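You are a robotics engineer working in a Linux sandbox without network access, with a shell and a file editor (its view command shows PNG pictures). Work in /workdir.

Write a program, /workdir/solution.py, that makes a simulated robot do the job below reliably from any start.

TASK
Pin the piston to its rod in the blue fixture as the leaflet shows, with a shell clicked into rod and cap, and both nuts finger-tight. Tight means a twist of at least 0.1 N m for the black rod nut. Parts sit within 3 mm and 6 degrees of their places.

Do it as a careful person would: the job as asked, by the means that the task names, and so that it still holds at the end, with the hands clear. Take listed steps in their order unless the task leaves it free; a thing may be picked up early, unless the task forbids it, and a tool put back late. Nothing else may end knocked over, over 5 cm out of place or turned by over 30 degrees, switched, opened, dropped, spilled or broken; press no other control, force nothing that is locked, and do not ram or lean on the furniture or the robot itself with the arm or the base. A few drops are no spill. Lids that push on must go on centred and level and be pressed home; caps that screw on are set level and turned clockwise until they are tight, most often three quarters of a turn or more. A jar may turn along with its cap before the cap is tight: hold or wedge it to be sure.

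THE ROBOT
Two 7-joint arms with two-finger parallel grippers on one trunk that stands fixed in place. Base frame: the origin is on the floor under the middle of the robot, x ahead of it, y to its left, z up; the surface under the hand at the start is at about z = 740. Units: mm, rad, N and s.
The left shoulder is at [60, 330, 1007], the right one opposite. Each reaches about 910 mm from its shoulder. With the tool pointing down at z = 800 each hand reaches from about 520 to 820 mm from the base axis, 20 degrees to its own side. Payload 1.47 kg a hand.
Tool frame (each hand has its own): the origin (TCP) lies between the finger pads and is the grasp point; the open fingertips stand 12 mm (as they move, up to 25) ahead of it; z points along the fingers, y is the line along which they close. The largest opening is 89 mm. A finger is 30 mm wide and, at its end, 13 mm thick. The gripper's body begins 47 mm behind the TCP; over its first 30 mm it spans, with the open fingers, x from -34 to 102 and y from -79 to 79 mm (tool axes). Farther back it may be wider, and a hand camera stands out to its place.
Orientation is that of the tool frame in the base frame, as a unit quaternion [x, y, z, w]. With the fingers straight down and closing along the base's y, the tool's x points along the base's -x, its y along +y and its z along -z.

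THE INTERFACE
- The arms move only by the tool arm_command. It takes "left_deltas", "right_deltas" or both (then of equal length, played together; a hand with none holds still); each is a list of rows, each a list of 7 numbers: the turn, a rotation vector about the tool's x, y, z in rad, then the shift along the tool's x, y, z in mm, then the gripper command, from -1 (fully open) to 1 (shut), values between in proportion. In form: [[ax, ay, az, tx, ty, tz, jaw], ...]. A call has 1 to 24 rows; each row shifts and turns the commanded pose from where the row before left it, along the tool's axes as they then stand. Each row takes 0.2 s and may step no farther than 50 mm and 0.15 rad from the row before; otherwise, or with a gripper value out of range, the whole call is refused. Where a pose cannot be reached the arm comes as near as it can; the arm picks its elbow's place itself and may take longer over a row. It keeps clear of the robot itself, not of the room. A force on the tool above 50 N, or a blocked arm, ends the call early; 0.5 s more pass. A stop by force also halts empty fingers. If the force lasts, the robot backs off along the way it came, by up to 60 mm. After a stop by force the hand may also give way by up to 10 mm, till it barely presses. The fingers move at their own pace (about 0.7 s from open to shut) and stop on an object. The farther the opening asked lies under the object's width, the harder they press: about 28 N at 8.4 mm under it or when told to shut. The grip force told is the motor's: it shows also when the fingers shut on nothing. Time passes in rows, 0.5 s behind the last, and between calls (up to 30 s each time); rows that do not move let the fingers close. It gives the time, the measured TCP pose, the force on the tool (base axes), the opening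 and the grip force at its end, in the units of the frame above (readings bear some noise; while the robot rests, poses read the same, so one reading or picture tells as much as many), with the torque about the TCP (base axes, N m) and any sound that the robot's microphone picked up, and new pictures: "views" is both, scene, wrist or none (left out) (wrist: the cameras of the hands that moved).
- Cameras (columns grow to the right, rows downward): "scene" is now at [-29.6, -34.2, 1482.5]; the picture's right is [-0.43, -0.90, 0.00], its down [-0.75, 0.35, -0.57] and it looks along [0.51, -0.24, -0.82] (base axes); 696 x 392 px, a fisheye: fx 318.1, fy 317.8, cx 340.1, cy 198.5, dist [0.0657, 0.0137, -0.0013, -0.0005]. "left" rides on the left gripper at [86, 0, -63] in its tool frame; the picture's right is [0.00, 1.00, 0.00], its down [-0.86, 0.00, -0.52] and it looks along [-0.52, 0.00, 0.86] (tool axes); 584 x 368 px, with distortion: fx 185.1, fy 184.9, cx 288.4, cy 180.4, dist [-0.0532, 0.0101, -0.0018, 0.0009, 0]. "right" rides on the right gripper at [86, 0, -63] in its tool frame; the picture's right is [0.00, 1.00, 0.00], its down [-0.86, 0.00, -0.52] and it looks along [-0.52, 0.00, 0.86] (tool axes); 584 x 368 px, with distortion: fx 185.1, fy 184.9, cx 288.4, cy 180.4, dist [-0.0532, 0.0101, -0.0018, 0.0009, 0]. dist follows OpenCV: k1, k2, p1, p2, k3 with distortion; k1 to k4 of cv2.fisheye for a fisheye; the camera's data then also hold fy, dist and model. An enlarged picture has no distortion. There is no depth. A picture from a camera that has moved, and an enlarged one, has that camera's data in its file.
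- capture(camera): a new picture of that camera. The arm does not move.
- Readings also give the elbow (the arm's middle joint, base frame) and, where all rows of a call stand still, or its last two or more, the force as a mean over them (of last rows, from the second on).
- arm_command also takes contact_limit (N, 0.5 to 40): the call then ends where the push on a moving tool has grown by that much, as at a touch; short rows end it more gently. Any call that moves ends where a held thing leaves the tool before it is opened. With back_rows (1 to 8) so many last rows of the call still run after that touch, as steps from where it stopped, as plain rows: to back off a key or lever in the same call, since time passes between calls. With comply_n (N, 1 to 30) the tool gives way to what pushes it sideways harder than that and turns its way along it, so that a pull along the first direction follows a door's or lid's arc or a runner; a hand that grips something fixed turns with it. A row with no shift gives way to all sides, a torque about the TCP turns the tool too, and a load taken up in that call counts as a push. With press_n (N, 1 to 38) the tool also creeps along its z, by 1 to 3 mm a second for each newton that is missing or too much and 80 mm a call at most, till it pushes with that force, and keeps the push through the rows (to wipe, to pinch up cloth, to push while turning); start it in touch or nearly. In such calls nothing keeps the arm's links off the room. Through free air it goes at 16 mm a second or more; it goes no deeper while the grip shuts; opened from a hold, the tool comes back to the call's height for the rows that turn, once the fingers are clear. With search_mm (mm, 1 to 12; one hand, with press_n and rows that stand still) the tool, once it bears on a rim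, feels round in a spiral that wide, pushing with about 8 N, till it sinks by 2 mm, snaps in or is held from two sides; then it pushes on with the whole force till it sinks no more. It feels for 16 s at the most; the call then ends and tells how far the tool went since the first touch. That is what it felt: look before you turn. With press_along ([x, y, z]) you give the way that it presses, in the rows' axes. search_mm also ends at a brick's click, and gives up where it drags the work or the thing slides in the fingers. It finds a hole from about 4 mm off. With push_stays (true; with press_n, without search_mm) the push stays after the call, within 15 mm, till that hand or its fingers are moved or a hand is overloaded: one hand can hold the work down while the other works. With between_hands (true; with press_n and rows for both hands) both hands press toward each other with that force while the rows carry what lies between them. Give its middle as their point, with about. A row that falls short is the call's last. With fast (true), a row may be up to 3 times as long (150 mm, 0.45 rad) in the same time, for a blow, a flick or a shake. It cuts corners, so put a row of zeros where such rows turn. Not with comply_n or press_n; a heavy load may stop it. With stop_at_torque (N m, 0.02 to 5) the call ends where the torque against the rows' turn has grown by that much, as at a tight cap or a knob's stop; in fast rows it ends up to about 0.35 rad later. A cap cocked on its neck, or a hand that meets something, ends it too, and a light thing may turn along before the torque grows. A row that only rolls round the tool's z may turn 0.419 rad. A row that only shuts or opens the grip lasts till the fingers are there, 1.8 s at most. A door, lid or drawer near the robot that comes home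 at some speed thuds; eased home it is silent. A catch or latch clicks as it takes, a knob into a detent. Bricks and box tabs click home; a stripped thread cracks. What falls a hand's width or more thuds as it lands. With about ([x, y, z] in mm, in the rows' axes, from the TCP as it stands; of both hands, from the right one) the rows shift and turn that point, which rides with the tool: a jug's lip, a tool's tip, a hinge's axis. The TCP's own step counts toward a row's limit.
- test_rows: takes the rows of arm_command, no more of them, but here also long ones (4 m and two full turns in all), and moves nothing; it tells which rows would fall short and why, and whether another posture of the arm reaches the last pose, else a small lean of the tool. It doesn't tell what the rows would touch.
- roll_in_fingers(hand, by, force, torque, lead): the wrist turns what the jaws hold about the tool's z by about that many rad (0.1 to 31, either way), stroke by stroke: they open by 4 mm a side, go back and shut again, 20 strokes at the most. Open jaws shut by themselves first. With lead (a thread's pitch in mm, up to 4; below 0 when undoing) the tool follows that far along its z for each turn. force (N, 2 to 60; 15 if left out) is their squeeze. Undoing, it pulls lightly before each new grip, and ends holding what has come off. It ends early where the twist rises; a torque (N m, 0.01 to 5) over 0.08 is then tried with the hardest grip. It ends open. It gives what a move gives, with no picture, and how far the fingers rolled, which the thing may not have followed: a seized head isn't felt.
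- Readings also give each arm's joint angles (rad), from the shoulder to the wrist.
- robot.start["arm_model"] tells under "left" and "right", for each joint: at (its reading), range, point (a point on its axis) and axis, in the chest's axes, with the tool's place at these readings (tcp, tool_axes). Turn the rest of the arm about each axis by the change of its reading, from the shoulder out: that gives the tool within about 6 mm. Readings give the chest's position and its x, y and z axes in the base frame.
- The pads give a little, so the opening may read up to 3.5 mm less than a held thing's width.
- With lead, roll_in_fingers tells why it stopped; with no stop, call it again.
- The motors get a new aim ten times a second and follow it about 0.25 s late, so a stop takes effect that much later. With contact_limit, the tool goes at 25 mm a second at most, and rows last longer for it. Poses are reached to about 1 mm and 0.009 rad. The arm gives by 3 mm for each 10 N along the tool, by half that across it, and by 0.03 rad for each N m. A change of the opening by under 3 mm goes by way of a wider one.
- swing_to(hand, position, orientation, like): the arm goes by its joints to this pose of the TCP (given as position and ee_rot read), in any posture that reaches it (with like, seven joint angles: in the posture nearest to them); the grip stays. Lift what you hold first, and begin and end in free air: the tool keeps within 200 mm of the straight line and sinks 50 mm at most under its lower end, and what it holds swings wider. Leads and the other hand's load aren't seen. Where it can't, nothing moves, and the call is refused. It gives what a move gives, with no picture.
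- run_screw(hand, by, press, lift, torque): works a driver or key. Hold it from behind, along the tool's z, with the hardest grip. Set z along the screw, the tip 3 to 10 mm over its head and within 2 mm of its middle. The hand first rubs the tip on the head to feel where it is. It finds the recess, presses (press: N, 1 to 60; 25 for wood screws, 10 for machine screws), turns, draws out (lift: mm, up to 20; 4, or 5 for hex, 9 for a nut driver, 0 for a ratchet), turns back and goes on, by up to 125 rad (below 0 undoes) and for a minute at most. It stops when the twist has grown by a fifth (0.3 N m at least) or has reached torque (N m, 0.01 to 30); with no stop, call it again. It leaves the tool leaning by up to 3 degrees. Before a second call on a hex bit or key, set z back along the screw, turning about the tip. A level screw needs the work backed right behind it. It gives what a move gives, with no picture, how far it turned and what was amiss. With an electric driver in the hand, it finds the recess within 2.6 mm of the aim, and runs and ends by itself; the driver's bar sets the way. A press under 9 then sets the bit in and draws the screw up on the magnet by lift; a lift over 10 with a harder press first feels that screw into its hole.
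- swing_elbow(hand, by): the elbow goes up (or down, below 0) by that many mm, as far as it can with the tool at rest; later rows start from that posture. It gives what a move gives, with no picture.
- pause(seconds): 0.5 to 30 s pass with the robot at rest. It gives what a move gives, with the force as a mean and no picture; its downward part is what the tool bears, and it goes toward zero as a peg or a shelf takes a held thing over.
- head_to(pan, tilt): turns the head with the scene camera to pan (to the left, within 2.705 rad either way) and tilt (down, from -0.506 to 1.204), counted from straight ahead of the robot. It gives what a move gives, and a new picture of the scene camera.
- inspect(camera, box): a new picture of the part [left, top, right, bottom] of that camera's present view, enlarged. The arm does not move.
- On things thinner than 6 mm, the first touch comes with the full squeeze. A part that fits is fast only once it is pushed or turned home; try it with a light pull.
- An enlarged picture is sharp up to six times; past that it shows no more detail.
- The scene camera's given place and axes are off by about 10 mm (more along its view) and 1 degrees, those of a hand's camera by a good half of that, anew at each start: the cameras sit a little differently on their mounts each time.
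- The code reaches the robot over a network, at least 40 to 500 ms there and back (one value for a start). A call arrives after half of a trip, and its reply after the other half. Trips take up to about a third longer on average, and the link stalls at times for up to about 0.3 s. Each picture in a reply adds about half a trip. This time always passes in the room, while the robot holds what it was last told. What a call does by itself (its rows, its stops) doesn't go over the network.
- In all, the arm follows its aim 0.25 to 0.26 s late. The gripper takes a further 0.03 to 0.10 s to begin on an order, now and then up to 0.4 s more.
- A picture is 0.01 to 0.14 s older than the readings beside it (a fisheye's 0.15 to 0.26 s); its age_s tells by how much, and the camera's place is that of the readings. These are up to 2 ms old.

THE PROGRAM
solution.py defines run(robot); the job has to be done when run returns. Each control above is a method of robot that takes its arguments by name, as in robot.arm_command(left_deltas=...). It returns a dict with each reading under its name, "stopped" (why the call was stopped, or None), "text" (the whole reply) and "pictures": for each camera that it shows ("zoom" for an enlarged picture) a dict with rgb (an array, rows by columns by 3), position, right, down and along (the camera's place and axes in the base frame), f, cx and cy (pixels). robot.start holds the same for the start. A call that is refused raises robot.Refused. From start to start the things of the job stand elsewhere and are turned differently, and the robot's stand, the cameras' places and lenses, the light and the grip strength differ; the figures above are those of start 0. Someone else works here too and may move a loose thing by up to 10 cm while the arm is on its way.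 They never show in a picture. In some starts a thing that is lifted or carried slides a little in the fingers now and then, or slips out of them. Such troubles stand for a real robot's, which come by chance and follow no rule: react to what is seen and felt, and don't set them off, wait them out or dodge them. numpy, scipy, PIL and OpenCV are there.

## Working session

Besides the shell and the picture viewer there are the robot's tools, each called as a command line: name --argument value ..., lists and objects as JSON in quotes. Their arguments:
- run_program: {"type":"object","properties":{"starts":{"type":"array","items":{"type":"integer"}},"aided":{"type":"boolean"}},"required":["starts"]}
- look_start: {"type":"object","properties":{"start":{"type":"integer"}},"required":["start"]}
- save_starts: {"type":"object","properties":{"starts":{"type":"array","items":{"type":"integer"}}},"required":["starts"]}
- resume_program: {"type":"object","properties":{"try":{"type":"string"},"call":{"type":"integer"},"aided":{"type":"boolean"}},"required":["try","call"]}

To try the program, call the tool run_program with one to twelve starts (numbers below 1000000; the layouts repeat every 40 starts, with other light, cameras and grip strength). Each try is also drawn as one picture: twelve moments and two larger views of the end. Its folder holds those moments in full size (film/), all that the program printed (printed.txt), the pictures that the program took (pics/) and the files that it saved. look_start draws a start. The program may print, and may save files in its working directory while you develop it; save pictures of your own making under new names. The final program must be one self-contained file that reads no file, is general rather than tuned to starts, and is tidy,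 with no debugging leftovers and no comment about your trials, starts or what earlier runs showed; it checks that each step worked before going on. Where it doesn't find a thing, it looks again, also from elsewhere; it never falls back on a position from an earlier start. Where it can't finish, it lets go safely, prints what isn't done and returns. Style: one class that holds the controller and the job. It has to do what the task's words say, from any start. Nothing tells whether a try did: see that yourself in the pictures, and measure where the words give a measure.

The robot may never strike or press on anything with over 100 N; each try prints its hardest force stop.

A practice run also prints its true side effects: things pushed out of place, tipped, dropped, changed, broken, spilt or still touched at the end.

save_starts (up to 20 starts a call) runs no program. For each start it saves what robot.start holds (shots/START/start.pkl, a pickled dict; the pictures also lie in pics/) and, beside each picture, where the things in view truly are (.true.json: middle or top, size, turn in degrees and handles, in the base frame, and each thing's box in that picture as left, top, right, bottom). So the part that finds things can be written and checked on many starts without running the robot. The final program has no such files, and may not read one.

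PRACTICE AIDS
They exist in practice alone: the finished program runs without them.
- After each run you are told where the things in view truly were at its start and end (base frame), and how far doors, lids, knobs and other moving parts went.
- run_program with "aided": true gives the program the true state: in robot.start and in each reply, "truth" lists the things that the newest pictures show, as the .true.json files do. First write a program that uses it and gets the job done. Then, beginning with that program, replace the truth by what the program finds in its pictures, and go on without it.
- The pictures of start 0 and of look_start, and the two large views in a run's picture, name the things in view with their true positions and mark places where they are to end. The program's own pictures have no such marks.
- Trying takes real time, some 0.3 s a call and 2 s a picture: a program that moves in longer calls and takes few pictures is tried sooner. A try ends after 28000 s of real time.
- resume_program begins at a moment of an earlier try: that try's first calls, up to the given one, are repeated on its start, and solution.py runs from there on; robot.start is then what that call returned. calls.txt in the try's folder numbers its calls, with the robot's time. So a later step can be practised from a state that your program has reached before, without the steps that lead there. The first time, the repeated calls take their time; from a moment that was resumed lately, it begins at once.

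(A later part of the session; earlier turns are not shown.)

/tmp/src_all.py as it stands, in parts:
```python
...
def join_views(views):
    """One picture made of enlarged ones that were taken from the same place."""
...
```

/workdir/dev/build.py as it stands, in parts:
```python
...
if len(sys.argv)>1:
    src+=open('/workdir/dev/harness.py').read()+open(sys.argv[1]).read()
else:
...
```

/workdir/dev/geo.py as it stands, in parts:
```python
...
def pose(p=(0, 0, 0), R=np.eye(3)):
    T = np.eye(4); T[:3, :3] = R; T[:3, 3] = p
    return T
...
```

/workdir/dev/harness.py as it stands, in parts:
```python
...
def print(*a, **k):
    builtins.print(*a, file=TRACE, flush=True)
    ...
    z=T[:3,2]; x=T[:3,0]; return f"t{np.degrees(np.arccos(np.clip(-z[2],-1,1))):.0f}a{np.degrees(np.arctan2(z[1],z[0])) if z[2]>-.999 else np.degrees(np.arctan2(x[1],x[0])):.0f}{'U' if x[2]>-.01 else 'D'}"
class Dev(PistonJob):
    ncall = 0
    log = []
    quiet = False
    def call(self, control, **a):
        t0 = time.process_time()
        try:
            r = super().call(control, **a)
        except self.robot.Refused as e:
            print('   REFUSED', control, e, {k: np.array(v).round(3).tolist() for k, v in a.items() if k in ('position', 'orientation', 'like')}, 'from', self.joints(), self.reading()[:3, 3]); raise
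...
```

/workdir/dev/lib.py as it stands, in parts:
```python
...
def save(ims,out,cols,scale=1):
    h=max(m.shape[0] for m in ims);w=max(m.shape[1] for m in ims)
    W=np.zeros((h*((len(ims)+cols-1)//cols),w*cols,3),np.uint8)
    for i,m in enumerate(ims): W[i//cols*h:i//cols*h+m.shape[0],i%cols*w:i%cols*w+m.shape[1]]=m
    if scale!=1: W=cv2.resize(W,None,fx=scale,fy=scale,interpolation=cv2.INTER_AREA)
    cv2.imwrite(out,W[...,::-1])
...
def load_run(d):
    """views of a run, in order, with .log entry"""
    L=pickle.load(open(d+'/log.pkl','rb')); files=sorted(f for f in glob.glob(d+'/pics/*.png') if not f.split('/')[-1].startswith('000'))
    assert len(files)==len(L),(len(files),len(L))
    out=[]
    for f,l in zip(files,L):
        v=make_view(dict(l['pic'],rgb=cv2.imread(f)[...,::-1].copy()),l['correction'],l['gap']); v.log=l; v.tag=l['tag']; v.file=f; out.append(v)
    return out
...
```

run_program --starts '[0,3,20,17]' --aided true

```text
start 0: the program ran to its end; ended at 425 s after 305 calls; force stops 0; side effects: pr rod is still touched; picture: runs/019_start0/film.png
truly, at the start (base frame, mm): piston middle [338.0, -302.0, 765.0], turned -79.0 degrees; connecting rod middle [494.0, -71.0, 750.0], turned -96.0 degrees; piston pin middle [410.0, -371.0, 767.0], turned -90.0 degrees; rod cap middle [378.0, -176.0, 754.0], turned 71.0 degrees; bearing shell middle [361.0, -74.0, 750.0], turned -72.0 degrees; bearing shell middle [316.0, -109.0, 750.0], turned -90.0 degrees; black rod nut middle [293.0, -183.0, 745.0], turned -175.0 degrees; black rod nut middle [488.0, -158.0, 745.0], turned -92.0 degrees; air line plug middle [380.0, 28.0, 746.0], turned 90.0 degrees; air line plug middle [420.0, 28.0, 746.0], turned 90.0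 degrees; air line plug middle [340.0, 28.0, 746.0], turned 90.0 degrees; air line plug middle [460.0, 28.0, 746.0], turned 90.0 degrees; air line plug middle [300.0, 28.0, 746.0], turned 90.0 degrees
truly, at the end (base frame, mm): piston middle [550.0, -272.0, 769.0], turned 90.0 degrees; connecting rod middle [535.0, -266.0, 972.0], turned -96.0 degrees; piston pin middle [410.0, -371.0, 767.0], turned -90.0 degrees; rod cap middle [378.0, -176.0, 754.0], turned 71.0 degrees; bearing shell middle [361.0, -74.0, 750.0], turned -72.0 degrees; bearing shell middle [316.0, -109.0, 750.0], turned -90.0 degrees; black rod nut middle [293.0, -183.0, 745.0], turned -175.0 degrees; black rod nut middle [488.0, -158.0, 745.0], turned -92.0 degrees; piston and rod leaflet middle [777.0, -256.0, 953.0], turned -90.0 degrees; valve bridge middle [415.0, 530.0, 748.0], turned -86.0 degrees; air line plug middle [460.0, 28.0, 746.0], turned 90.0 degrees; valve bridge middle [415.0, 580.0, 748.0], turned -94.0 degrees; air line plug middle [420.0, 28.0, 746.0], turned 90.0 degrees; air line plug middle [380.0, 28.0, 746.0], turned 90.0 degrees; rocker shaft middle [565.0, 510.0, 753.0], turned -90.0 degrees; air line plug middle [340.0, 28.0, 746.0], turned 90.0 degrees
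gave up rod

start 3: the program ran to its end; ended at 348 s after 221 calls; force stops 0; side effects: none; picture: runs/019_start3/film.png
truly, at the start (base frame, mm): piston middle [457.0, -323.0, 765.0], turned 52.0 degrees; connecting rod middle [572.0, -133.0, 750.0], turned -118.0 degrees; piston pin middle [460.0, -422.0, 767.0], turned -90.0 degrees; rod cap middle [441.0, -211.0, 754.0], turned -98.0 degrees; bearing shell middle [380.0, -156.0, 750.0], turned -108.0 degrees; bearing shell middle [381.0, -273.0, 750.0], turned -95.0 degrees; black rod nut middle [330.0, -258.0, 745.0], turned -8.0 degrees; black rod nut middle [371.0, -393.0, 745.0], turned 122.0 degrees; air line plug middle [350.0, -22.0, 746.0], turned 90.0 degrees; air line plug middle [390.0, -22.0, 746.0], turned 90.0 degrees; air line plug middle [430.0, -22.0, 746.0], turned 90.0 degrees; air line plug middle [470.0, -22.0, 746.0], turned 90.0 degrees; air line plug middle [510.0, -22.0, 746.0], turned 90.0 degrees
truly, at the end (base frame, mm): piston middle [600.0, -322.0, 769.0], turned 90.0 degrees; connecting rod middle [600.0, -322.0, 847.0], turned -90.0 degrees; piston pin middle [478.0, -204.0, 749.0], turned 124.0 degrees; rod cap middle [441.0, -211.0, 754.0], turned -98.0 degrees; bearing shell middle [380.0, -156.0, 750.0], turned -108.0 degrees; bearing shell middle [381.0, -273.0, 750.0], turned -95.0 degrees; black rod nut middle [330.0, -258.0, 745.0], turned -8.0 degrees; black rod nut middle [371.0, -393.0, 745.0], turned 122.0 degrees; valve bridge middle [465.0, 480.0, 748.0], turned -86.0 degrees; valve bridge middle [465.0, 530.0, 748.0], turned -94.0 degrees; black valve spring middle [435.0, 612.0, 761.0], turned 60.0 degrees; rocker shaft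 middle [615.0, 460.0, 753.0], turned -90.0 degrees; black valve spring middle [435.0, 669.0, 761.0], turned 10.0 degrees
gave up pin

start 20: the program ran to its end; ended at 527 s after 390 calls; force stops 0; side effects: none; picture: runs/019_start20/film.png
truly, at the start (base frame, mm): piston middle [507.0, -236.0, 765.0], turned -75.0 degrees; connecting rod middle [677.0, -77.0, 750.0], turned -107.0 degrees; piston pin middle [510.0, -372.0, 767.0], turned -90.0 degrees; rod cap middle [455.0, -103.0, 754.0], turned -109.0 degrees; bearing shell middle [391.0, -45.0, 750.0], turned -72.0 degrees; bearing shell middle [416.0, -193.0, 750.0], turned -58.0 degrees; black rod nut middle [665.0, 20.0, 745.0], turned -175.0 degrees; black rod nut middle [715.0, -197.0, 745.0], turned 82.0 degrees; air line plug middle [480.0, 28.0, 746.0], turned 90.0 degrees; air line plug middle [440.0, 28.0, 746.0], turned 90.0 degrees; air line plug middle [520.0, 28.0, 746.0], turned 90.0 degrees; air line plug middle [400.0, 28.0, 746.0], turned 90.0 degrees; air line plug middle [560.0, 28.0, 746.0], turned 90.0 degrees
truly, at the end (base frame, mm): piston middle [650.0, -271.0, 769.0], turned -90.0 degrees; connecting rod middle [650.0, -271.0, 847.0], turned -90.0 degrees; piston pin middle [651.0, -271.0, 771.0], turned 90.0 degrees; rod cap middle [650.0, -271.0, 908.0], turned 90.0 degrees; bearing shell middle [650.0, -271.0, 883.0], turned -90.0 degrees; bearing shell middle [650.0, -271.0, 904.0], turned -90.0 degrees; black rod nut middle [665.0, 20.0, 745.0], turned -175.0 degrees; black rod nut middle [715.0, -197.0, 745.0], turned 82.0 degrees; piston and rod leaflet middle [878.0, -256.0, 953.0], turned -89.0 degrees; valve bridge middle [515.0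, 530.0, 748.0], turned -86.0 degrees; valve bridge middle [515.0, 580.0, 748.0], turned -94.0 degrees; air line plug middle [520.0, 28.0, 746.0], turned 90.0 degrees; air line plug middle [480.0, 28.0, 746.0], turned 90.0 degrees; air line plug middle [560.0, 28.0, 746.0], turned 90.0 degrees; air line plug middle [440.0, 28.0, 746.0], turned 90.0 degrees; black valve spring middle [485.0, 662.0, 761.0], turned 60.0 degrees
gave up nut1

start 17: the program ran to its end; ended at 146 s after 70 calls; force stops 0; side effects: pr piston is still touched; picture: runs/019_start17/film.png
truly, at the start (base frame, mm): piston middle [512.0, -259.0, 765.0], turned -168.0 degrees; connecting rod middle [594.0, -97.0, 750.0], turned -88.0 degrees; piston pin middle [510.0, -371.0, 767.0], turned -90.0 degrees; rod cap middle [412.0, -269.0, 754.0], turned -109.0 degrees; bearing shell middle [424.0, -107.0, 750.0], turned -70.0 degrees; bearing shell middle [432.0, -169.0, 750.0], turned -81.0 degrees; black rod nut middle [699.0, -384.0, 745.0], turned 110.0 degrees; black rod nut middle [547.0, -417.0, 745.0], turned 151.0 degrees; air line plug middle [400.0, 28.0, 746.0], turned 90.0 degrees; air line plug middle [440.0, 28.0, 746.0], turned 90.0 degrees; air line plug middle [480.0, 28.0, 746.0], turned 90.0 degrees; air line plug middle [520.0, 28.0, 746.0], turned 90.0 degrees; air line plug middle [560.0, 28.0, 746.0], turned 90.0 degrees
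truly, at the end (base frame, mm): piston middle [577.0, -271.0, 779.0], turned -93.0 degrees; connecting rod middle [594.0, -97.0, 750.0], turned -88.0 degrees; piston pin middle [510.0, -371.0, 767.0], turned -90.0 degrees; rod cap middle [412.0, -269.0, 754.0], turned -109.0 degrees; bearing shell middle [424.0, -107.0, 750.0], turned -70.0 degrees; bearing shell middle [432.0, -169.0, 750.0], turned -81.0 degrees; black rod nut middle [699.0, -384.0, 745.0], turned 110.0 degrees; black rod nut middle [547.0, -417.0, 745.0], turned 151.0 degrees; piston and rod leaflet middle [880.0, -270.0, 953.0], turned -90.0 degrees; air line plug middle [560.0, 28.0, 746.0], turned 90.0 degrees; air line plug middle [520.0, 28.0, 746.0], turned 90.0 degrees; air line plug middle [480.0, 28.0, 746.0], turned 90.0 degrees; air line plug middle [440.0, 28.0, 746.0], turned 90.0 degrees; air line plug middle [400.0, 28.0, 746.0], turned 90.0 degrees; valve bridge middle [515.0, 530.0, 748.0], turned -86.0 degrees; valve bridge middle [515.0, 580.0, 748.0], turned -94.0 degrees
gave up piston
```

```bash
cd /workdir && python3 - <<'E'
p='/workdir/dev/harness.py'; s=open(p).read()
s=s.replace("class Dev(PistonJob):","class Dev(PistonJob):\n    pass",0)
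open(p,'w').write(s)
E
cat > dev/tr.sh <<'E'
#!/bin/bash
# usage: tr.sh RUN [from-pattern] : short trace
sed 's/  */ /g; s/; the commanded pose[^|]*//; s/\[ /[/g; s/ \]/]/g; s/.press_along.: \[[^]]*\]//' runs/$1/trace.txt | sed -n "/${2:-.}/,\$p" | awk '/>>|TOUCH|press|heard|REFUS|Trouble|stopped|roll|==|Error/' | cut -c1-${W:-190}
E
chmod +x dev/tr.sh; head -2 runs/019_start17/trace.txt; dev/tr.sh 019_start17; echo; dev/tr.sh 019_start0 "snapshot rod"
```

```text
['stopped', 'text', 'time', 'left_position', 'left_ee_rot', 'left_force', 'left_torque', 'left_finger_gap', 'left_gripper_force', 'left_joint angles', 'left_elbow', 'right_position', 'right_ee_rot', 'right_force', 'right_torque', 'right_finger_gap', 'right_gripper_force', 'right_joint angles', 'right_elbow', "left joints allow a turn about the tool's z of", 'chest position', 'chest axes', 'head pan, tilt', 'truth', 'pictures']
  [1] t5 arm_c n9  at [-284.  -118.   339.4] F[ 0.4 -0.7 -0.5] M[-0.02  0.01 -0.03] gap 89.1  
['stopped', 'text', 'time', 'left_position', 'left_ee_rot', 'left_force', 'left_torque', 'left_finger_gap', 'left_gripper_force', 'left_joint angles', 'left_elbow', 'right_position', 'right_
== snapshot piston call 21
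>> survey piston MISSING rod MISSING cap MISSING pin[-140. -99. 27.] shell MISSING shell MISSING nut MISSING nut MISSING
Trouble: the piston is not to be seen.
>> survey piston[-138. 12. 25.] rod[-56. 174. 10.] cap[-238. 2. 14.] pin[-140. -100. 27.] shell[-217. 103. 11.] shell[-226. 164. 11.] nut[-104. -146. 5.] nut[48. -113. 5.]
>> plan piston cost 4.0 skirts t50a-78U -> t50a-0U 0.6s
>> see piston share 0.81 n825 change [0.15 -0.44 -0.7 0.11 0.01 0.08] at [-137.97 11.81 -0.88 0.05 -0.01 102.24] [([-138.8, 10.9, 25.0], -168.0, 0)]
>> hand piston share 0.30 n642 change [-0.09 6.48 0.38 -0.07 5.9 0.01] at [-69.81 -6.32 45.94 -0.01 -5.86 0.05] [([-73.8, -1.1, 38.0], -93.0, 3)]
Trouble: the piston does not show in the hand.
>> hand piston share 0.30 n690 change [3.21 6.42 4.25 -0.06 0.34 0.04] at [-68.81 -6.46 45.45 0.02 -0.2 0.05] [([-73.8, -1.1, 39.0], -93.0, 3)]
Trouble: the piston does not show in the hand.
>> hand piston share 0.31 n688 change [3.22 6.35 4.46 -0.03 -0.35 -0.01] at [-69.1 -6.4 45.27 -0. 0.5 0.09] [([-73.8, -1.1, 39.0], -93.0, 3)]
Trouble: the piston does not show in the hand.

== snapshot rod call 84
>> survey rod[-56. 201. 10.] cap[-172. 95. 14.] pin[-140. -99. 27.] shell[-233. 163. 11.] shell[-188. 197. 11.] nut[-62. 114. 5.] nut[-257. 88. 5.]
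>> plan rod cost 6.6 ends t15a174U -> t75a0D 0.5s
>> see rod share 0.87 n507 change [-0.15 -0.16 -0.41 -0.01 -0.06 -0.09] at [-9.02 195.38 9.14 123.98 -6.82 124.14] [([-56.2, 199.3, 10.0], -96.0, 90)]
 REFUSED swing_to it found no way there; nothing moved {'position': [488.964, -241.261, 979.718], 'like': [-1.166, -0.533, 1.552, 2.992, 0.212, -0.992, -2.636], 'orientation': [-0.001, 0.795
 REFUSED swing_to it found no way there; nothing moved {'position': [488.964, -241.261, 979.718], 'like': [-1.166, -0.533, 1.552, 2.992, 0.212, -0.992, -2.636], 'orientation': [-0.001, 0.795
 REFUSED swing_to it found no way there; nothing moved {'position': [488.964, -241.261, 979.718], 'like': [-1.166, -0.533, 1.552, 2.992, 0.212, -0.992, -2.636], 'orientation': [-0.001, 0.795
 REFUSED swing_to it found no way there; nothing moved {'position': [488.964, -271.352, 939.787], 'like': [-1.638, -0.672, 1.886, 2.983, 0.099, -1.248, -2.476], 'orientation': [-0.001, 0.795
 REFUSED swing_to it found no way there; nothing moved {'position': [499.397, -212.557, 995.506], 'like': [-1.104, -0.573, 1.223, 2.927, -0.352, -0.934, -2.339], 'orientation': [-0.033, 0.81
 REFUSED swing_to it found no way there; nothing moved {'position': [499.397, -212.557, 995.506], 'like': [-1.104, -0.573, 1.223, 2.927, -0.352, -0.934, -2.339], 'orientation': [-0.033, 0.81
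 REFUSED swing_to it found no way there; nothing moved {'position': [488.964, -271.352, 939.787], 'like': [-1.638, -0.672, 1.886, 2.983, 0.099, -1.248, -2.476], 'orientation': [-0.001, 0.795
 REFUSED swing_to it found no way there; nothing moved {'position': [488.964, -271.352, 939.787], 'like': [-1.638, -0.672, 1.886, 2.983, 0.099, -1.248, -2.476], 'orientation': [-0.001, 0.795
 REFUSED swing_to it found no way there; nothing moved {'position': [496.89, -228.063, 953.705], 'like': [-1.46, -0.613, 1.685, 2.949, -0.087, -1.139, -2.419], 'orientation': [-0.023, 0.807,
 REFUSED swing_to it found no way there; nothing moved {'position': [488.964, -271.352, 939.787], 'like': [-1.638, -0.672, 1.886, 2.983, 0.099, -1.248, -2.476], 'orientation': [-0.001, 0.795
 REFUSED swing_to it found no way there; nothing moved {'position': [488.964, -271.352, 939.787], 'like': [-1.638, -0.672, 1.886, 2.983, 0.099, -1.248, -2.476], 'orientation': [-0.001, 0.795
 REFUSED swing_to it found no way there; nothing moved {'position': [497.174, -239.215, 966.272], 'like': [-1.5, -0.643, 1.588, 2.945, -0.251, -1.201, -2.388], 'orientation': [-0.046, 0.802,
 REFUSED swing_to it found no way there; nothing moved {'position': [488.964, -271.352, 939.787], 'like': [-1.638, -0.672, 1.886, 2.983, 0.099, -1.248, -2.476], 'orientation': [-0.001, 0.795
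 REFUSED swing_to it found no way there; nothing moved {'position': [505.899, -253.271, 943.894], 'like': [-1.454, -0.643, 1.575, 2.931, -0.221, -1.026, -2.484], 'orientation': [-0.06, 0.829
 REFUSED swing_to it found no way there; nothing moved {'position': [505.899, -253.271, 943.894], 'like': [-1.454, -0.643, 1.575, 2.931, -0.221, -1.026, -2.484], 'orientation': [-0.06, 0.829
Trouble: no clear way leads there.
>> hand rod share 0.77 n407 change [0.31 -0.32 0.12 -0.1 0.1 -0.12] at [-29.03 22.87 211.2 -7.75 10.23 7.38] [([-37.5, 15.3, 167.0], -82.0, 13)]
>> hand rod share 0.85 n408 change [-0.8 -0.39 1.22 0.01 0.13 0.1] at [-15.86 150.91 48.64 110.78 29.74 -110.58] [([24.8, 172.2, 50.0], 120.0, 90)]
 [121] t232 arm_c n10 {'contact_limit': 2} at [-10.53 154.89 20.2] F[-1.2 0. -2.9] M[-0.06 -0.01 0.03] gap 79.7 stopped in row 10 : TOUCH
>> survey rod[24. 175. 10.] cap[-172. 95. 14.] pin[-140. -99. 27.] shell[-233. 163. 11.] shell[-188. 197. 11.] nut[-62. 113. 5.] nut[-257. 88. 5.]
>> plan rod cost 6.3 ends t15a30U -> t75a0D 0.5s
>> see rod share 0.85 n507 change [0.48 0.58 -0.47 -0.02 0.01 -0.15] at [-16.22 151.43 9.49 23.67 -87.6 23.82] [([24.8, 174.2, 10.0], 120.0, 90)]
 REFUSED swing_to it found no way there; nothing moved {'position': [488.797, -241.241, 979.934], 'like': [-1.18, -0.55, 1.564, 2.992, 0.207, -1.002, -2.617], 'orientation': [-0.001, 0.793, 
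 REFUSED swing_to it found no way there; nothing moved {'position': [545.449, -149.8, 979.974], 'like': [-0.395, -0.17, 0.801, 2.659, 0.13, -0.324, -1.386], 'orientation': [0.588, 0.671, 0.3
 REFUSED swing_to it found no way there; nothing moved {'position': [488.797, -241.241, 979.934], 'like': [-1.18, -0.55, 1.564, 2.992, 0.207, -1.002, -2.617], 'orientation': [-0.001, 0.793, 
 REFUSED swing_to it found no way there; nothing moved {'position': [488.797, -241.241, 979.934], 'like': [-1.18, -0.55, 1.564, 2.992, 0.207, -1.002, -2.617], 'orientation': [-0.001, 0.793, 
 REFUSED swing_to it found no way there; nothing moved {'position': [488.797, -271.332, 940.002], 'like': [-1.641, -0.69, 1.89, 2.982, 0.102, -1.258, -2.46], 'orientation': [-0.001, 0.793, 0
 REFUSED swing_to it found no way there; nothing moved {'position': [487.214, -194.921, 938.508], 'like': [-1.617, -0.698, 1.949, 2.923, 0.019, -1.333, -2.125], 'orientation': [0.051, 0.786,
 REFUSED swing_to it found no way there; nothing moved {'position': [487.214, -194.921, 938.508], 'like': [-1.617, -0.698, 1.949, 2.923, 0.019, -1.333, -2.125], 'orientation': [0.051, 0.786,
 REFUSED swing_to it found no way there; nothing moved {'position': [488.797, -271.332, 940.002], 'like': [-1.641, -0.69, 1.89, 2.982, 0.102, -1.258, -2.46], 'orientation': [-0.001, 0.793, 0
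 REFUSED swing_to it found no way there; nothing moved {'position': [488.797, -271.332, 940.002], 'like': [-1.641, -0.69, 1.89, 2.982, 0.102, -1.258, -2.46], 'orientation': [-0.001, 0.793, 0
 REFUSED swing_to it found no way there; nothing moved {'position': [488.797, -271.332, 940.002], 'like': [-1.641, -0.69, 1.89, 2.982, 0.102, -1.258, -2.46], 'orientation': [-0.001, 0.793, 0
 REFUSED swing_to it found no way there; nothing moved {'position': [484.879, -187.69, 941.304], 'like': [-0.954, -0.542, 1.635, 2.899, 0.522, -0.65, -2.442], 'orientation': [0.139, 0.832, 0
 REFUSED swing_to it found no way there; nothing moved {'position': [484.879, -187.69, 941.304], 'like': [-0.954, -0.542, 1.635, 2.899, 0.522, -0.65, -2.442], 'orientation': [0.139, 0.832, 0
 REFUSED swing_to it found no way there; nothing moved {'position': [484.879, -187.69, 941.304], 'like': [-0.954, -0.542, 1.635, 2.899, 0.522, -0.65, -2.442], 'orientation': [0.139, 0.832, 0
 REFUSED swing_to it found no way there; nothing moved {'position': [488.797, -271.332, 940.002], 'like': [-1.641, -0.69, 1.89, 2.982, 0.102, -1.258, -2.46], 'orientation': [-0.001, 0.793, 0
 REFUSED swing_to it found no way there; nothing moved {'position': [488.797, -271.332, 940.002], 'like': [-1.641, -0.69, 1.89, 2.982, 0.102, -1.258, -2.46], 'orientation': [-0.001, 0.793, 0
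 REFUSED swing_to it found no way there; nothing moved {'position': [504.061, -234.063, 941.662], 'like': [-1.593, -0.674, 1.803, 2.92, -0.071, -1.202, -2.427], 'orientation': [-0.039, 0.804
Trouble: no clear way leads there.
>> hand rod share 0.78 n413 change [0.39 -0.27 1.12 -0.25 0.44 0.16] at [-23.4 73.53 210.61 1.05 5.28 12.86] [([-28.4, 73.3, 166.0], -77.0, 5)]
>> hand rod share 0.85 n429 change [-0.7 -0.4 0.23 0.19 -1.36 0.01] at [-16.59 152.32 50.26 109.42 29.06 -111.7] [([24.8, 174.2, 52.0], 120.0, 90)]
 [163] t303 arm_c n10 {'contact_limit': 2} at [-10.21 153.77 21.08] F[0. 0.7 -2.8] M[-0.09 0.05 -0.01] gap 80.0 stopped in row 10 : TOUCH
>> survey rod[25. 174. 10.] cap[-172. 95. 14.] pin[-140. -99. 27.] shell[-233. 163. 10.] shell[-188. 198. 10.] nut[-62. 114. 5.] nut[-257. 88. 5.]
>> plan rod cost 6.3 ends t15a30U -> t75a0D 0.5s
>> see rod share 0.83 n507 change [0.74 0.49 -0.48 -0. 0.03 -0.13] at [-15.24 150.97 9.45 23.48 -87.7 23.55] [([24.8, 173.2, 10.0], 120.0, 90)]
 REFUSED swing_to it found no way there; nothing moved {'position': [488.563, -241.237, 979.47], 'like': [-1.179, -0.548, 1.564, 2.993, 0.208, -1.001, -2.618], 'orientation': [-0.001, 0.794,
 REFUSED swing_to it found no way there; nothing moved {'position': [545.706, -148.596, 979.899], 'like': [-0.388, -0.167, 0.796, 2.656, 0.129, -0.324, -1.379], 'orientation': [0.59, 0.669, 
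 REFUSED swing_to it found no way there; nothing moved {'position': [488.563, -241.237, 979.47], 'like': [-1.179, -0.548, 1.564, 2.993, 0.208, -1.001, -2.618], 'orientation': [-0.001, 0.794,
 REFUSED swing_to it found no way there; nothing moved {'position': [488.563, -241.237, 979.47], 'like': [-1.179, -0.548, 1.564, 2.993, 0.208, -1.001, -2.618], 'orientation': [-0.001, 0.794,
 REFUSED swing_to it found no way there; nothing moved {'position': [488.563, -271.328, 939.538], 'like': [-1.641, -0.689, 1.89, 2.982, 0.102, -1.257, -2.461], 'orientation': [-0.001, 0.794,
 REFUSED swing_to it found no way there; nothing moved {'position': [500.143, -197.717, 968.127], 'like': [-1.384, -0.622, 1.751, 2.918, 0.083, -1.127, -2.33], 'orientation': [0.02, 0.786, 0
 REFUSED swing_to it found no way there; nothing moved {'position': [500.143, -197.717, 968.127], 'like': [-1.384, -0.622, 1.751, 2.918, 0.083, -1.127, -2.33], 'orientation': [0.02, 0.786, 0
 REFUSED swing_to it found no way there; nothing moved {'position': [488.563, -271.328, 939.538], 'like': [-1.641, -0.689, 1.89, 2.982, 0.102, -1.257, -2.461], 'orientation': [-0.001, 0.794,
 REFUSED swing_to it found no way there; nothing moved {'position': [503.03, -237.867, 991.466], 'like': [-1.302, -0.648, 1.384, 2.938, -0.281, -1.064, -2.536], 'orientation': [-0.106, 0.794
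 REFUSED swing_to it found no way there; nothing moved {'position': [503.03, -237.867, 991.466], 'like': [-1.302, -0.648, 1.384, 2.938, -0.281, -1.064, -2.536], 'orientation': [-0.106, 0.794
 REFUSED swing_to it found no way there; nothing moved {'position': [488.563, -271.328, 939.538], 'like': [-1.641, -0.689, 1.89, 2.982, 0.102, -1.257, -2.461], 'orientation': [-0.001, 0.794,
 REFUSED swing_to it found no way there; nothing moved {'position': [488.563, -271.328, 939.538], 'like': [-1.641, -0.689, 1.89, 2.982, 0.102, -1.257, -2.461], 'orientation': [-0.001, 0.794,
 REFUSED swing_to it found no way there; nothing moved {'position': [502.985, -239.547, 928.48], 'like': [-1.409, -0.753, 1.695, 2.934, -0.041, -0.99, -2.334], 'orientation': [-0.01, 0.827, 
 REFUSED swing_to it found no way there; nothing moved {'position': [488.563, -271.328, 939.538], 'like': [-1.641, -0.689, 1.89, 2.982, 0.102, -1.257, -2.461], 'orientation': [-0.001, 0.794,
 REFUSED swing_to it found no way there; nothing moved {'position': [488.563, -271.328, 939.538], 'like': [-1.641, -0.689, 1.89, 2.982, 0.102, -1.257, -2.461], 'orientation': [-0.001, 0.794,
 REFUSED swing_to it found no way there; nothing moved {'position': [501.295, -249.927, 949.929], 'like': [-1.45, -0.678, 1.722, 2.953, 0.047, -1.086, -2.506], 'orientation': [-0.031, 0.803,
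Trouble: no clear way leads there.
>> hand rod share 0.78 n408 change [-0.68 -0.67 1.03 0.1 0.56 -0.16] at [-27.84 42.8 228.25 -6.92 4.47 3.08] [([-32.4, 36.3, 183.0], -86.0, 8)]
 REFUSED swing_to it found no way there; nothing moved {'position': [522.272, -116.29, 828.27], 'like': [0.422, 0.213, 0.01, 2.314, 0.054, 0.361, -0.138], 'orientation': [0.958, 0.256, 0.122
 REFUSED swing_to it found no way there; nothing moved {'position': [527.008, -154.363, 1200.687], 'like': [-0.463, -0.652, 0.669, 2.612, -0.28, -0.406, -0.841], 'orientation': [0.517, 0.551
>> hand rod share 0.86 n411 change [-0.41 -0.36 -0.11 0.03 -0.53 -0.01] at [-16.03 152.76 50.23 109.94 29.63 -110.4] [([24.8, 175.2, 52.0], 120.0, 90)]
 [207] t374 arm_c n10 {'contact_limit': 2} at [-10.28 154.46 21.1] F[-0.4 0.8 -3.8] M[-0.1 0.11 0.02] gap 79.7 stopped in row 10 : TOUCH
>> survey rod[24. 174. 10.] cap[-172. 95. 14.] pin[-140. -99. 27.] shell[-233. 163. 10.] shell[-188. 198. 10.] nut[-62. 114. 5.] nut[-257. 89. 5.]
>> plan rod cost 6.3 ends t15a30U -> t75a0D 0.5s
>> see rod share 0.84 n507 change [0.91 0.46 -0.49 -0.02 0.01 -0.14] at [-16.27 150.97 9.41 23.24 -87.76 23.34] [([24.8, 173.2, 10.0], 120.0, 90)]
 REFUSED swing_to it found no way there; nothing moved {'position': [488.227, -241.242, 980.125], 'like': [-1.171, -0.548, 1.556, 2.995, 0.208, -0.999, -2.619], 'orientation': [-0.001, 0.794
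 REFUSED swing_to it found no way there; nothing moved {'position': [544.35, -149.088, 978.853], 'like': [-0.382, -0.169, 0.79, 2.661, 0.128, -0.322, -1.38], 'orientation': [0.59, 0.671, 0.3
 REFUSED swing_to it found no way there; nothing moved {'position': [488.227, -241.242, 980.125], 'like': [-1.171, -0.548, 1.556, 2.995, 0.208, -0.999, -2.619], 'orientation': [-0.001, 0.794
 REFUSED swing_to it found no way there; nothing moved {'position': [488.227, -241.242, 980.125], 'like': [-1.171, -0.548, 1.556, 2.995, 0.208, -0.999, -2.619], 'orientation': [-0.001, 0.794
 REFUSED swing_to it found no way there; nothing moved {'position': [488.227, -271.333, 940.193], 'like': [-1.637, -0.686, 1.886, 2.984, 0.102, -1.256, -2.463], 'orientation': [-0.001, 0.794
 REFUSED swing_to it found no way there; nothing moved {'position': [501.825, -217.508, 932.086], 'like': [-1.459, -0.587, 1.903, 2.912, 0.238, -1.029, -2.154], 'orientation': [0.16, 0.797, 
 REFUSED swing_to it found no way there; nothing moved {'position': [501.825, -217.508, 932.086], 'like': [-1.459, -0.587, 1.903, 2.912, 0.238, -1.029, -2.154], 'orientation': [0.16, 0.797, 
 REFUSED swing_to it found no way there; nothing moved {'position': [488.227, -271.333, 940.193], 'like': [-1.637, -0.686, 1.886, 2.984, 0.102, -1.256, -2.463], 'orientation': [-0.001, 0.794
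 REFUSED swing_to it found no way there; nothing moved {'position': [505.593, -220.252, 954.506], 'like': [-1.414, -0.555, 1.711, 2.922, 0.016, -1.053, -2.372], 'orientation': [0.036, 0.809,
 REFUSED swing_to it found no way there; nothing moved {'position': [505.593, -220.252, 954.506], 'like': [-1.414, -0.555, 1.711, 2.922, 0.016, -1.053, -2.372], 'orientation': [0.036, 0.809,
 REFUSED swing_to it found no way there; nothing moved {'position': [488.227, -271.333, 940.193], 'like': [-1.637, -0.686, 1.886, 2.984, 0.102, -1.256, -2.463], 'orientation': [-0.001, 0.794
 REFUSED swing_to it found no way there; nothing moved {'position': [496.757, -222.107, 947.288], 'like': [-1.562, -0.623, 1.982, 2.925, 0.259, -1.206, -2.292], 'orientation': [0.086, 0.777,
 REFUSED swing_to it found no way there; nothing moved {'position': [497.403, -197.142, 951.073], 'like': [-1.524, -0.592, 2.031, 2.896, 0.338, -1.182, -2.206], 'orientation': [0.131, 0.766,
 REFUSED swing_to it found no way there; nothing moved {'position': [488.227, -271.333, 940.193], 'like': [-1.637, -0.686, 1.886, 2.984, 0.102, -1.256, -2.463], 'orientation': [-0.001, 0.794
 REFUSED swing_to it found no way there; nothing moved {'position': [488.227, -271.333, 940.193], 'like': [-1.637, -0.686, 1.886, 2.984, 0.102, -1.256, -2.463], 'orientation': [-0.001, 0.794
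 REFUSED swing_to it found no way there; nothing moved {'position': [507.752, -268.579, 974.177], 'like': [-1.42, -0.684, 1.673, 2.948, 0.122, -1.074, -2.478], 'orientation': [0.014, 0.783, 
Trouble: no clear way leads there.
```

```bash
cd /workdir && sed 's/  */ /g' runs/019_start17/trace.txt | sed -n '/snapshot piston/,$p' | cut -c1-170 | head -64; python3 - <<'E'
exec(open('/workdir/dev/lib.py').read())
V=load_run('runs/019_start17'); print([v.tag for v in V])
ov=[v for v in V if v.tag=='over']
ims=[join_views(ov[:4]).rgb, [v for v in V if v.tag=='hand piston'][0].rgb]
ims=[cv2.resize(m,None,fx=500/m.shape[0],fy=500/m.shape[0],interpolation=cv2.INTER_AREA) for m in ims]
save(ims,'/tmp/o.png',2)
E
```

```text
== snapshot piston call 21
 [22] t44 swing n0 at [-130.64 29.94 349.04] F[-0.5 0.1 0.2] M[-0.01 0.02 -0.03] gap 88.7 dq 0.03 q [-0.53 -0.31 0.64 2.02 0.17 1.12 0.06] 
 [23] t45 arm_c n1 at [-130.64 29.84 349.04] F[0.2 0. 0.3] M[ 0.02 0.02 -0.03] gap 88.7 
 [24] inspect over
 [25] inspect over
 [26] inspect over
 [27] inspect over
 [28] t58 swing n0 at [ -90.55 -110.25 348.67] F[ 0. 0.1 -0.3] M[0.02 0.02 0.04] gap 88.7 dq 0.08 q [-1.3 -0.29 1.04 1.9 0.34 1.15 -0.35] 
 [29] t60 arm_c n1 at [ -90.65 -109.95 348.67] F[-0.5 -0.9 -1.2] M[-0.02 0. 0.01] gap 88.7 
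 [30] inspect over
 [31] inspect over
 [32] inspect over
 [33] inspect over
 [34] t72 swing n0 at [-91.39 150.42 349.13] F[-0.2 0.1 0.7] M[-0.05 -0.01 0.02] gap 88.7 dq 0.10 q [-0.46 0.03 0.91 1.74 -0.15 1.15 0.5 ] 
 [35] t73 arm_c n1 at [-91.19 150.12 349.13] F[ 0.3 0.5 -1.1] M[0. 0. 0.02] gap 88.7 
 [36] inspect over
 [37] inspect over
 [38] inspect over
 [39] inspect over
 [40] t84 arm_c n7 at [-189.96 -0.46 348.47] F[ 0.8 0.6 -0.8] M[ 0. 0.01 -0.03] gap 88.7 
 [41] t85 arm_c n1 at [-189.86 -0.16 348.77] F[ 0.8 -0.1 0.4] M[-0.01 0. 0.01] gap 88.7 
 [42] inspect over
 [43] inspect over
 [44] inspect over
 [45] inspect over
>> survey piston MISSING rod MISSING cap MISSING pin[-140. -99. 27.] shell MISSING shell MISSING nut MISSING nut MISSING
Trouble: the piston is not to be seen.
 [46] t98 arm_c n4 at [-130.27 30.43 349.24] F[ 0.1 -0.3 -0.1] M[-0.01 -0.01 0. ] gap 88.7 
 [47] t99 arm_c n1 at [-130.37 30.53 349.54] F[-0.4 0. 0.5] M[ 0. 0. -0.02] gap 88.7 
 [48] inspect over
 [49] inspect over
 [50] inspect over
 [51] inspect over
>> survey piston[-138. 12. 25.] rod[-56. 174. 10.] cap[-238. 2. 14.] pin[-140. -100. 27.] shell[-217. 103. 11.] shell[-226. 164. 11.] nut[-104. -146. 5.] nut[ 48. -113. 5
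>> plan piston cost 4.0 skirts t50a-78U -> t50a-0U 0.6s
 [52] t117 arm_c n1 at [-130.38 30.54 349.43] F[-0.5 0.5 0.1] M[ 0.01 0.02 -0.02] gap 88.7 
 [53] t121 swing n0 at [-149.58 64.23 78.73] F[ 0.2 0.1 -0.3] M[ 0.01 -0.01 0.02] gap 88.7 dq 0.02 q [ 1.03 0.49 -0.45 2.04 -0.66 1.13 2.38] 
 [54] inspect see piston
>> see piston share 0.81 n825 change [ 0.15 -0.44 -0.7 0.11 0.01 0.08] at [-137.97 11.81 -0.88 0.05 -0.01 102.24] [([-138.8, 10.9, 25.0], -168.0, 0)]
 [55] t123 arm_c n2 at [-145.29 46.65 63.53] F[-0.3 1. -0.4] M[ 0. -0.06 0.01] gap 88.7 
 [56] t124 arm_c n2 at [-144.69 44.75 60.53] F[ 0. 0.5 -0.4] M[ 0. 0. -0.03] gap 88.7 
 [57] t125 arm_c n1 at [-144.89 41.05 58.13] F[-0.8 0.6 0.5] M[0. 0. 0.01] gap 88.7 
 glide err [-0.47 -0.55 -0.62 -0.17 -0.3 0.12]
 [58] t128 arm_c n7 {'contact_limit': 5} at [-139.39 17.75 37.93] F[0.1 0.2 0.3] M[-0.02 -0.01 0.01] gap 88.7 
 [59] t129 arm_c n2 {'contact_limit': 5} at [-138.79 15.35 37.13] F[-0.2 0.5 -0.3] M[ 0. -0.02 -0.01] gap 88.7 
 [60] t130 arm_c n1 at [-138.69 15.95 36.63] F[-0.4 0.1 0.5] M[-0.03 -0.01 0.03] gap 71.5 
 [61] t132 arm_c n3 at [-138.69 16.65 76.83] F[-0.5 0.7 -2.9] M[ 0.02 -0.01 0.02] gap 71.5 
 [62] t135 arm_c n1 at [-139.29 15.95 96.23] F[ 1. 0.5 -2. ] M[ 0. 0.04 -0.02] gap 71.5 
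 [63] t137 swing n0 at [-83.69 67.36 198.93] F[ 0.6 0.2 -2.3] M[-0.02 -0.06 -0.06] gap 71.5 dq 0.08 q [ 0.9 0.02 -0.59 2.21 -0.37 0.64 1.03] 
 [64] t140 swing n0 at [-91.19 0.05 98.03] F[-0.7 0.7 -3. ] M[ 0. 0.03 -0.01] gap 71.5 dq 0.04 q [ 0.85 0.4 -0.7 2.69 -0.04 -0.71 0.34] 
 [65] t141 arm_c n1 at [-78.09 0.15 83.13] F[-0.2 0.3 -2.2] M[0.01 0.04 0.03] gap 71.5 
 [66] inspect hand piston
>> hand piston share 0.30 n642 change [-0.09 6.48 0.38 -0.07 5.9 0.01] at [-69.81 -6.32 45.94 -0.01 -5.86 0.05] [([-73.8, -1.1, 38.0], -93.0, 3)]
Trouble: the piston does not show in the hand.
 [67] t143 arm_c n1 at [-78.49 -0.07 83.23] F[-0.3 0.4 -2.7] M[ 0.02 -0.02 0.01] gap 71.5 
 [68] inspect hand piston
>> hand piston share 0.30 n690 change [ 3.21 6.42 4.25 -0.06 0.34 0.04] at [-68.81 -6.46 45.45 0.02 -0.2 0.05] [([-73.8, -1.1, 39.0], -93.0, 3)]
Trouble: the piston does not show in the hand.
 [69] t146 arm_c n1 at [-78.49 -0.07 83.23] F[ 0.2 1. -2.3] M[ 0. 0.01 -0.02] gap 71.5 
 [70] inspect hand piston
>> hand piston share 0.31 n688 change [ 3.22 6.35 4.46 -0.03 -0.35 -0.01] at [-69.1 -6.4 45.27 -0. 0.5 0.09] [([-73.8, -1.1, 39.0], -93.0, 3)]
Trouble: the piston does not show in the hand.
gave up piston
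wall 207.4394974708557 cpu 58.857860377
['fix', 'fix', 'fix', 'fix', 'fix', 'fingers', 'fingers', 'over', 'over', 'over', 'over', 'over', 'over', 'over', 'over', 'over', 'over', 'over', 'over', 'over', 'over', 'over', 'over', 'over', 'over', 'over', 'over', 'see piston', 'hand piston', 'hand piston', 'hand piston']
```

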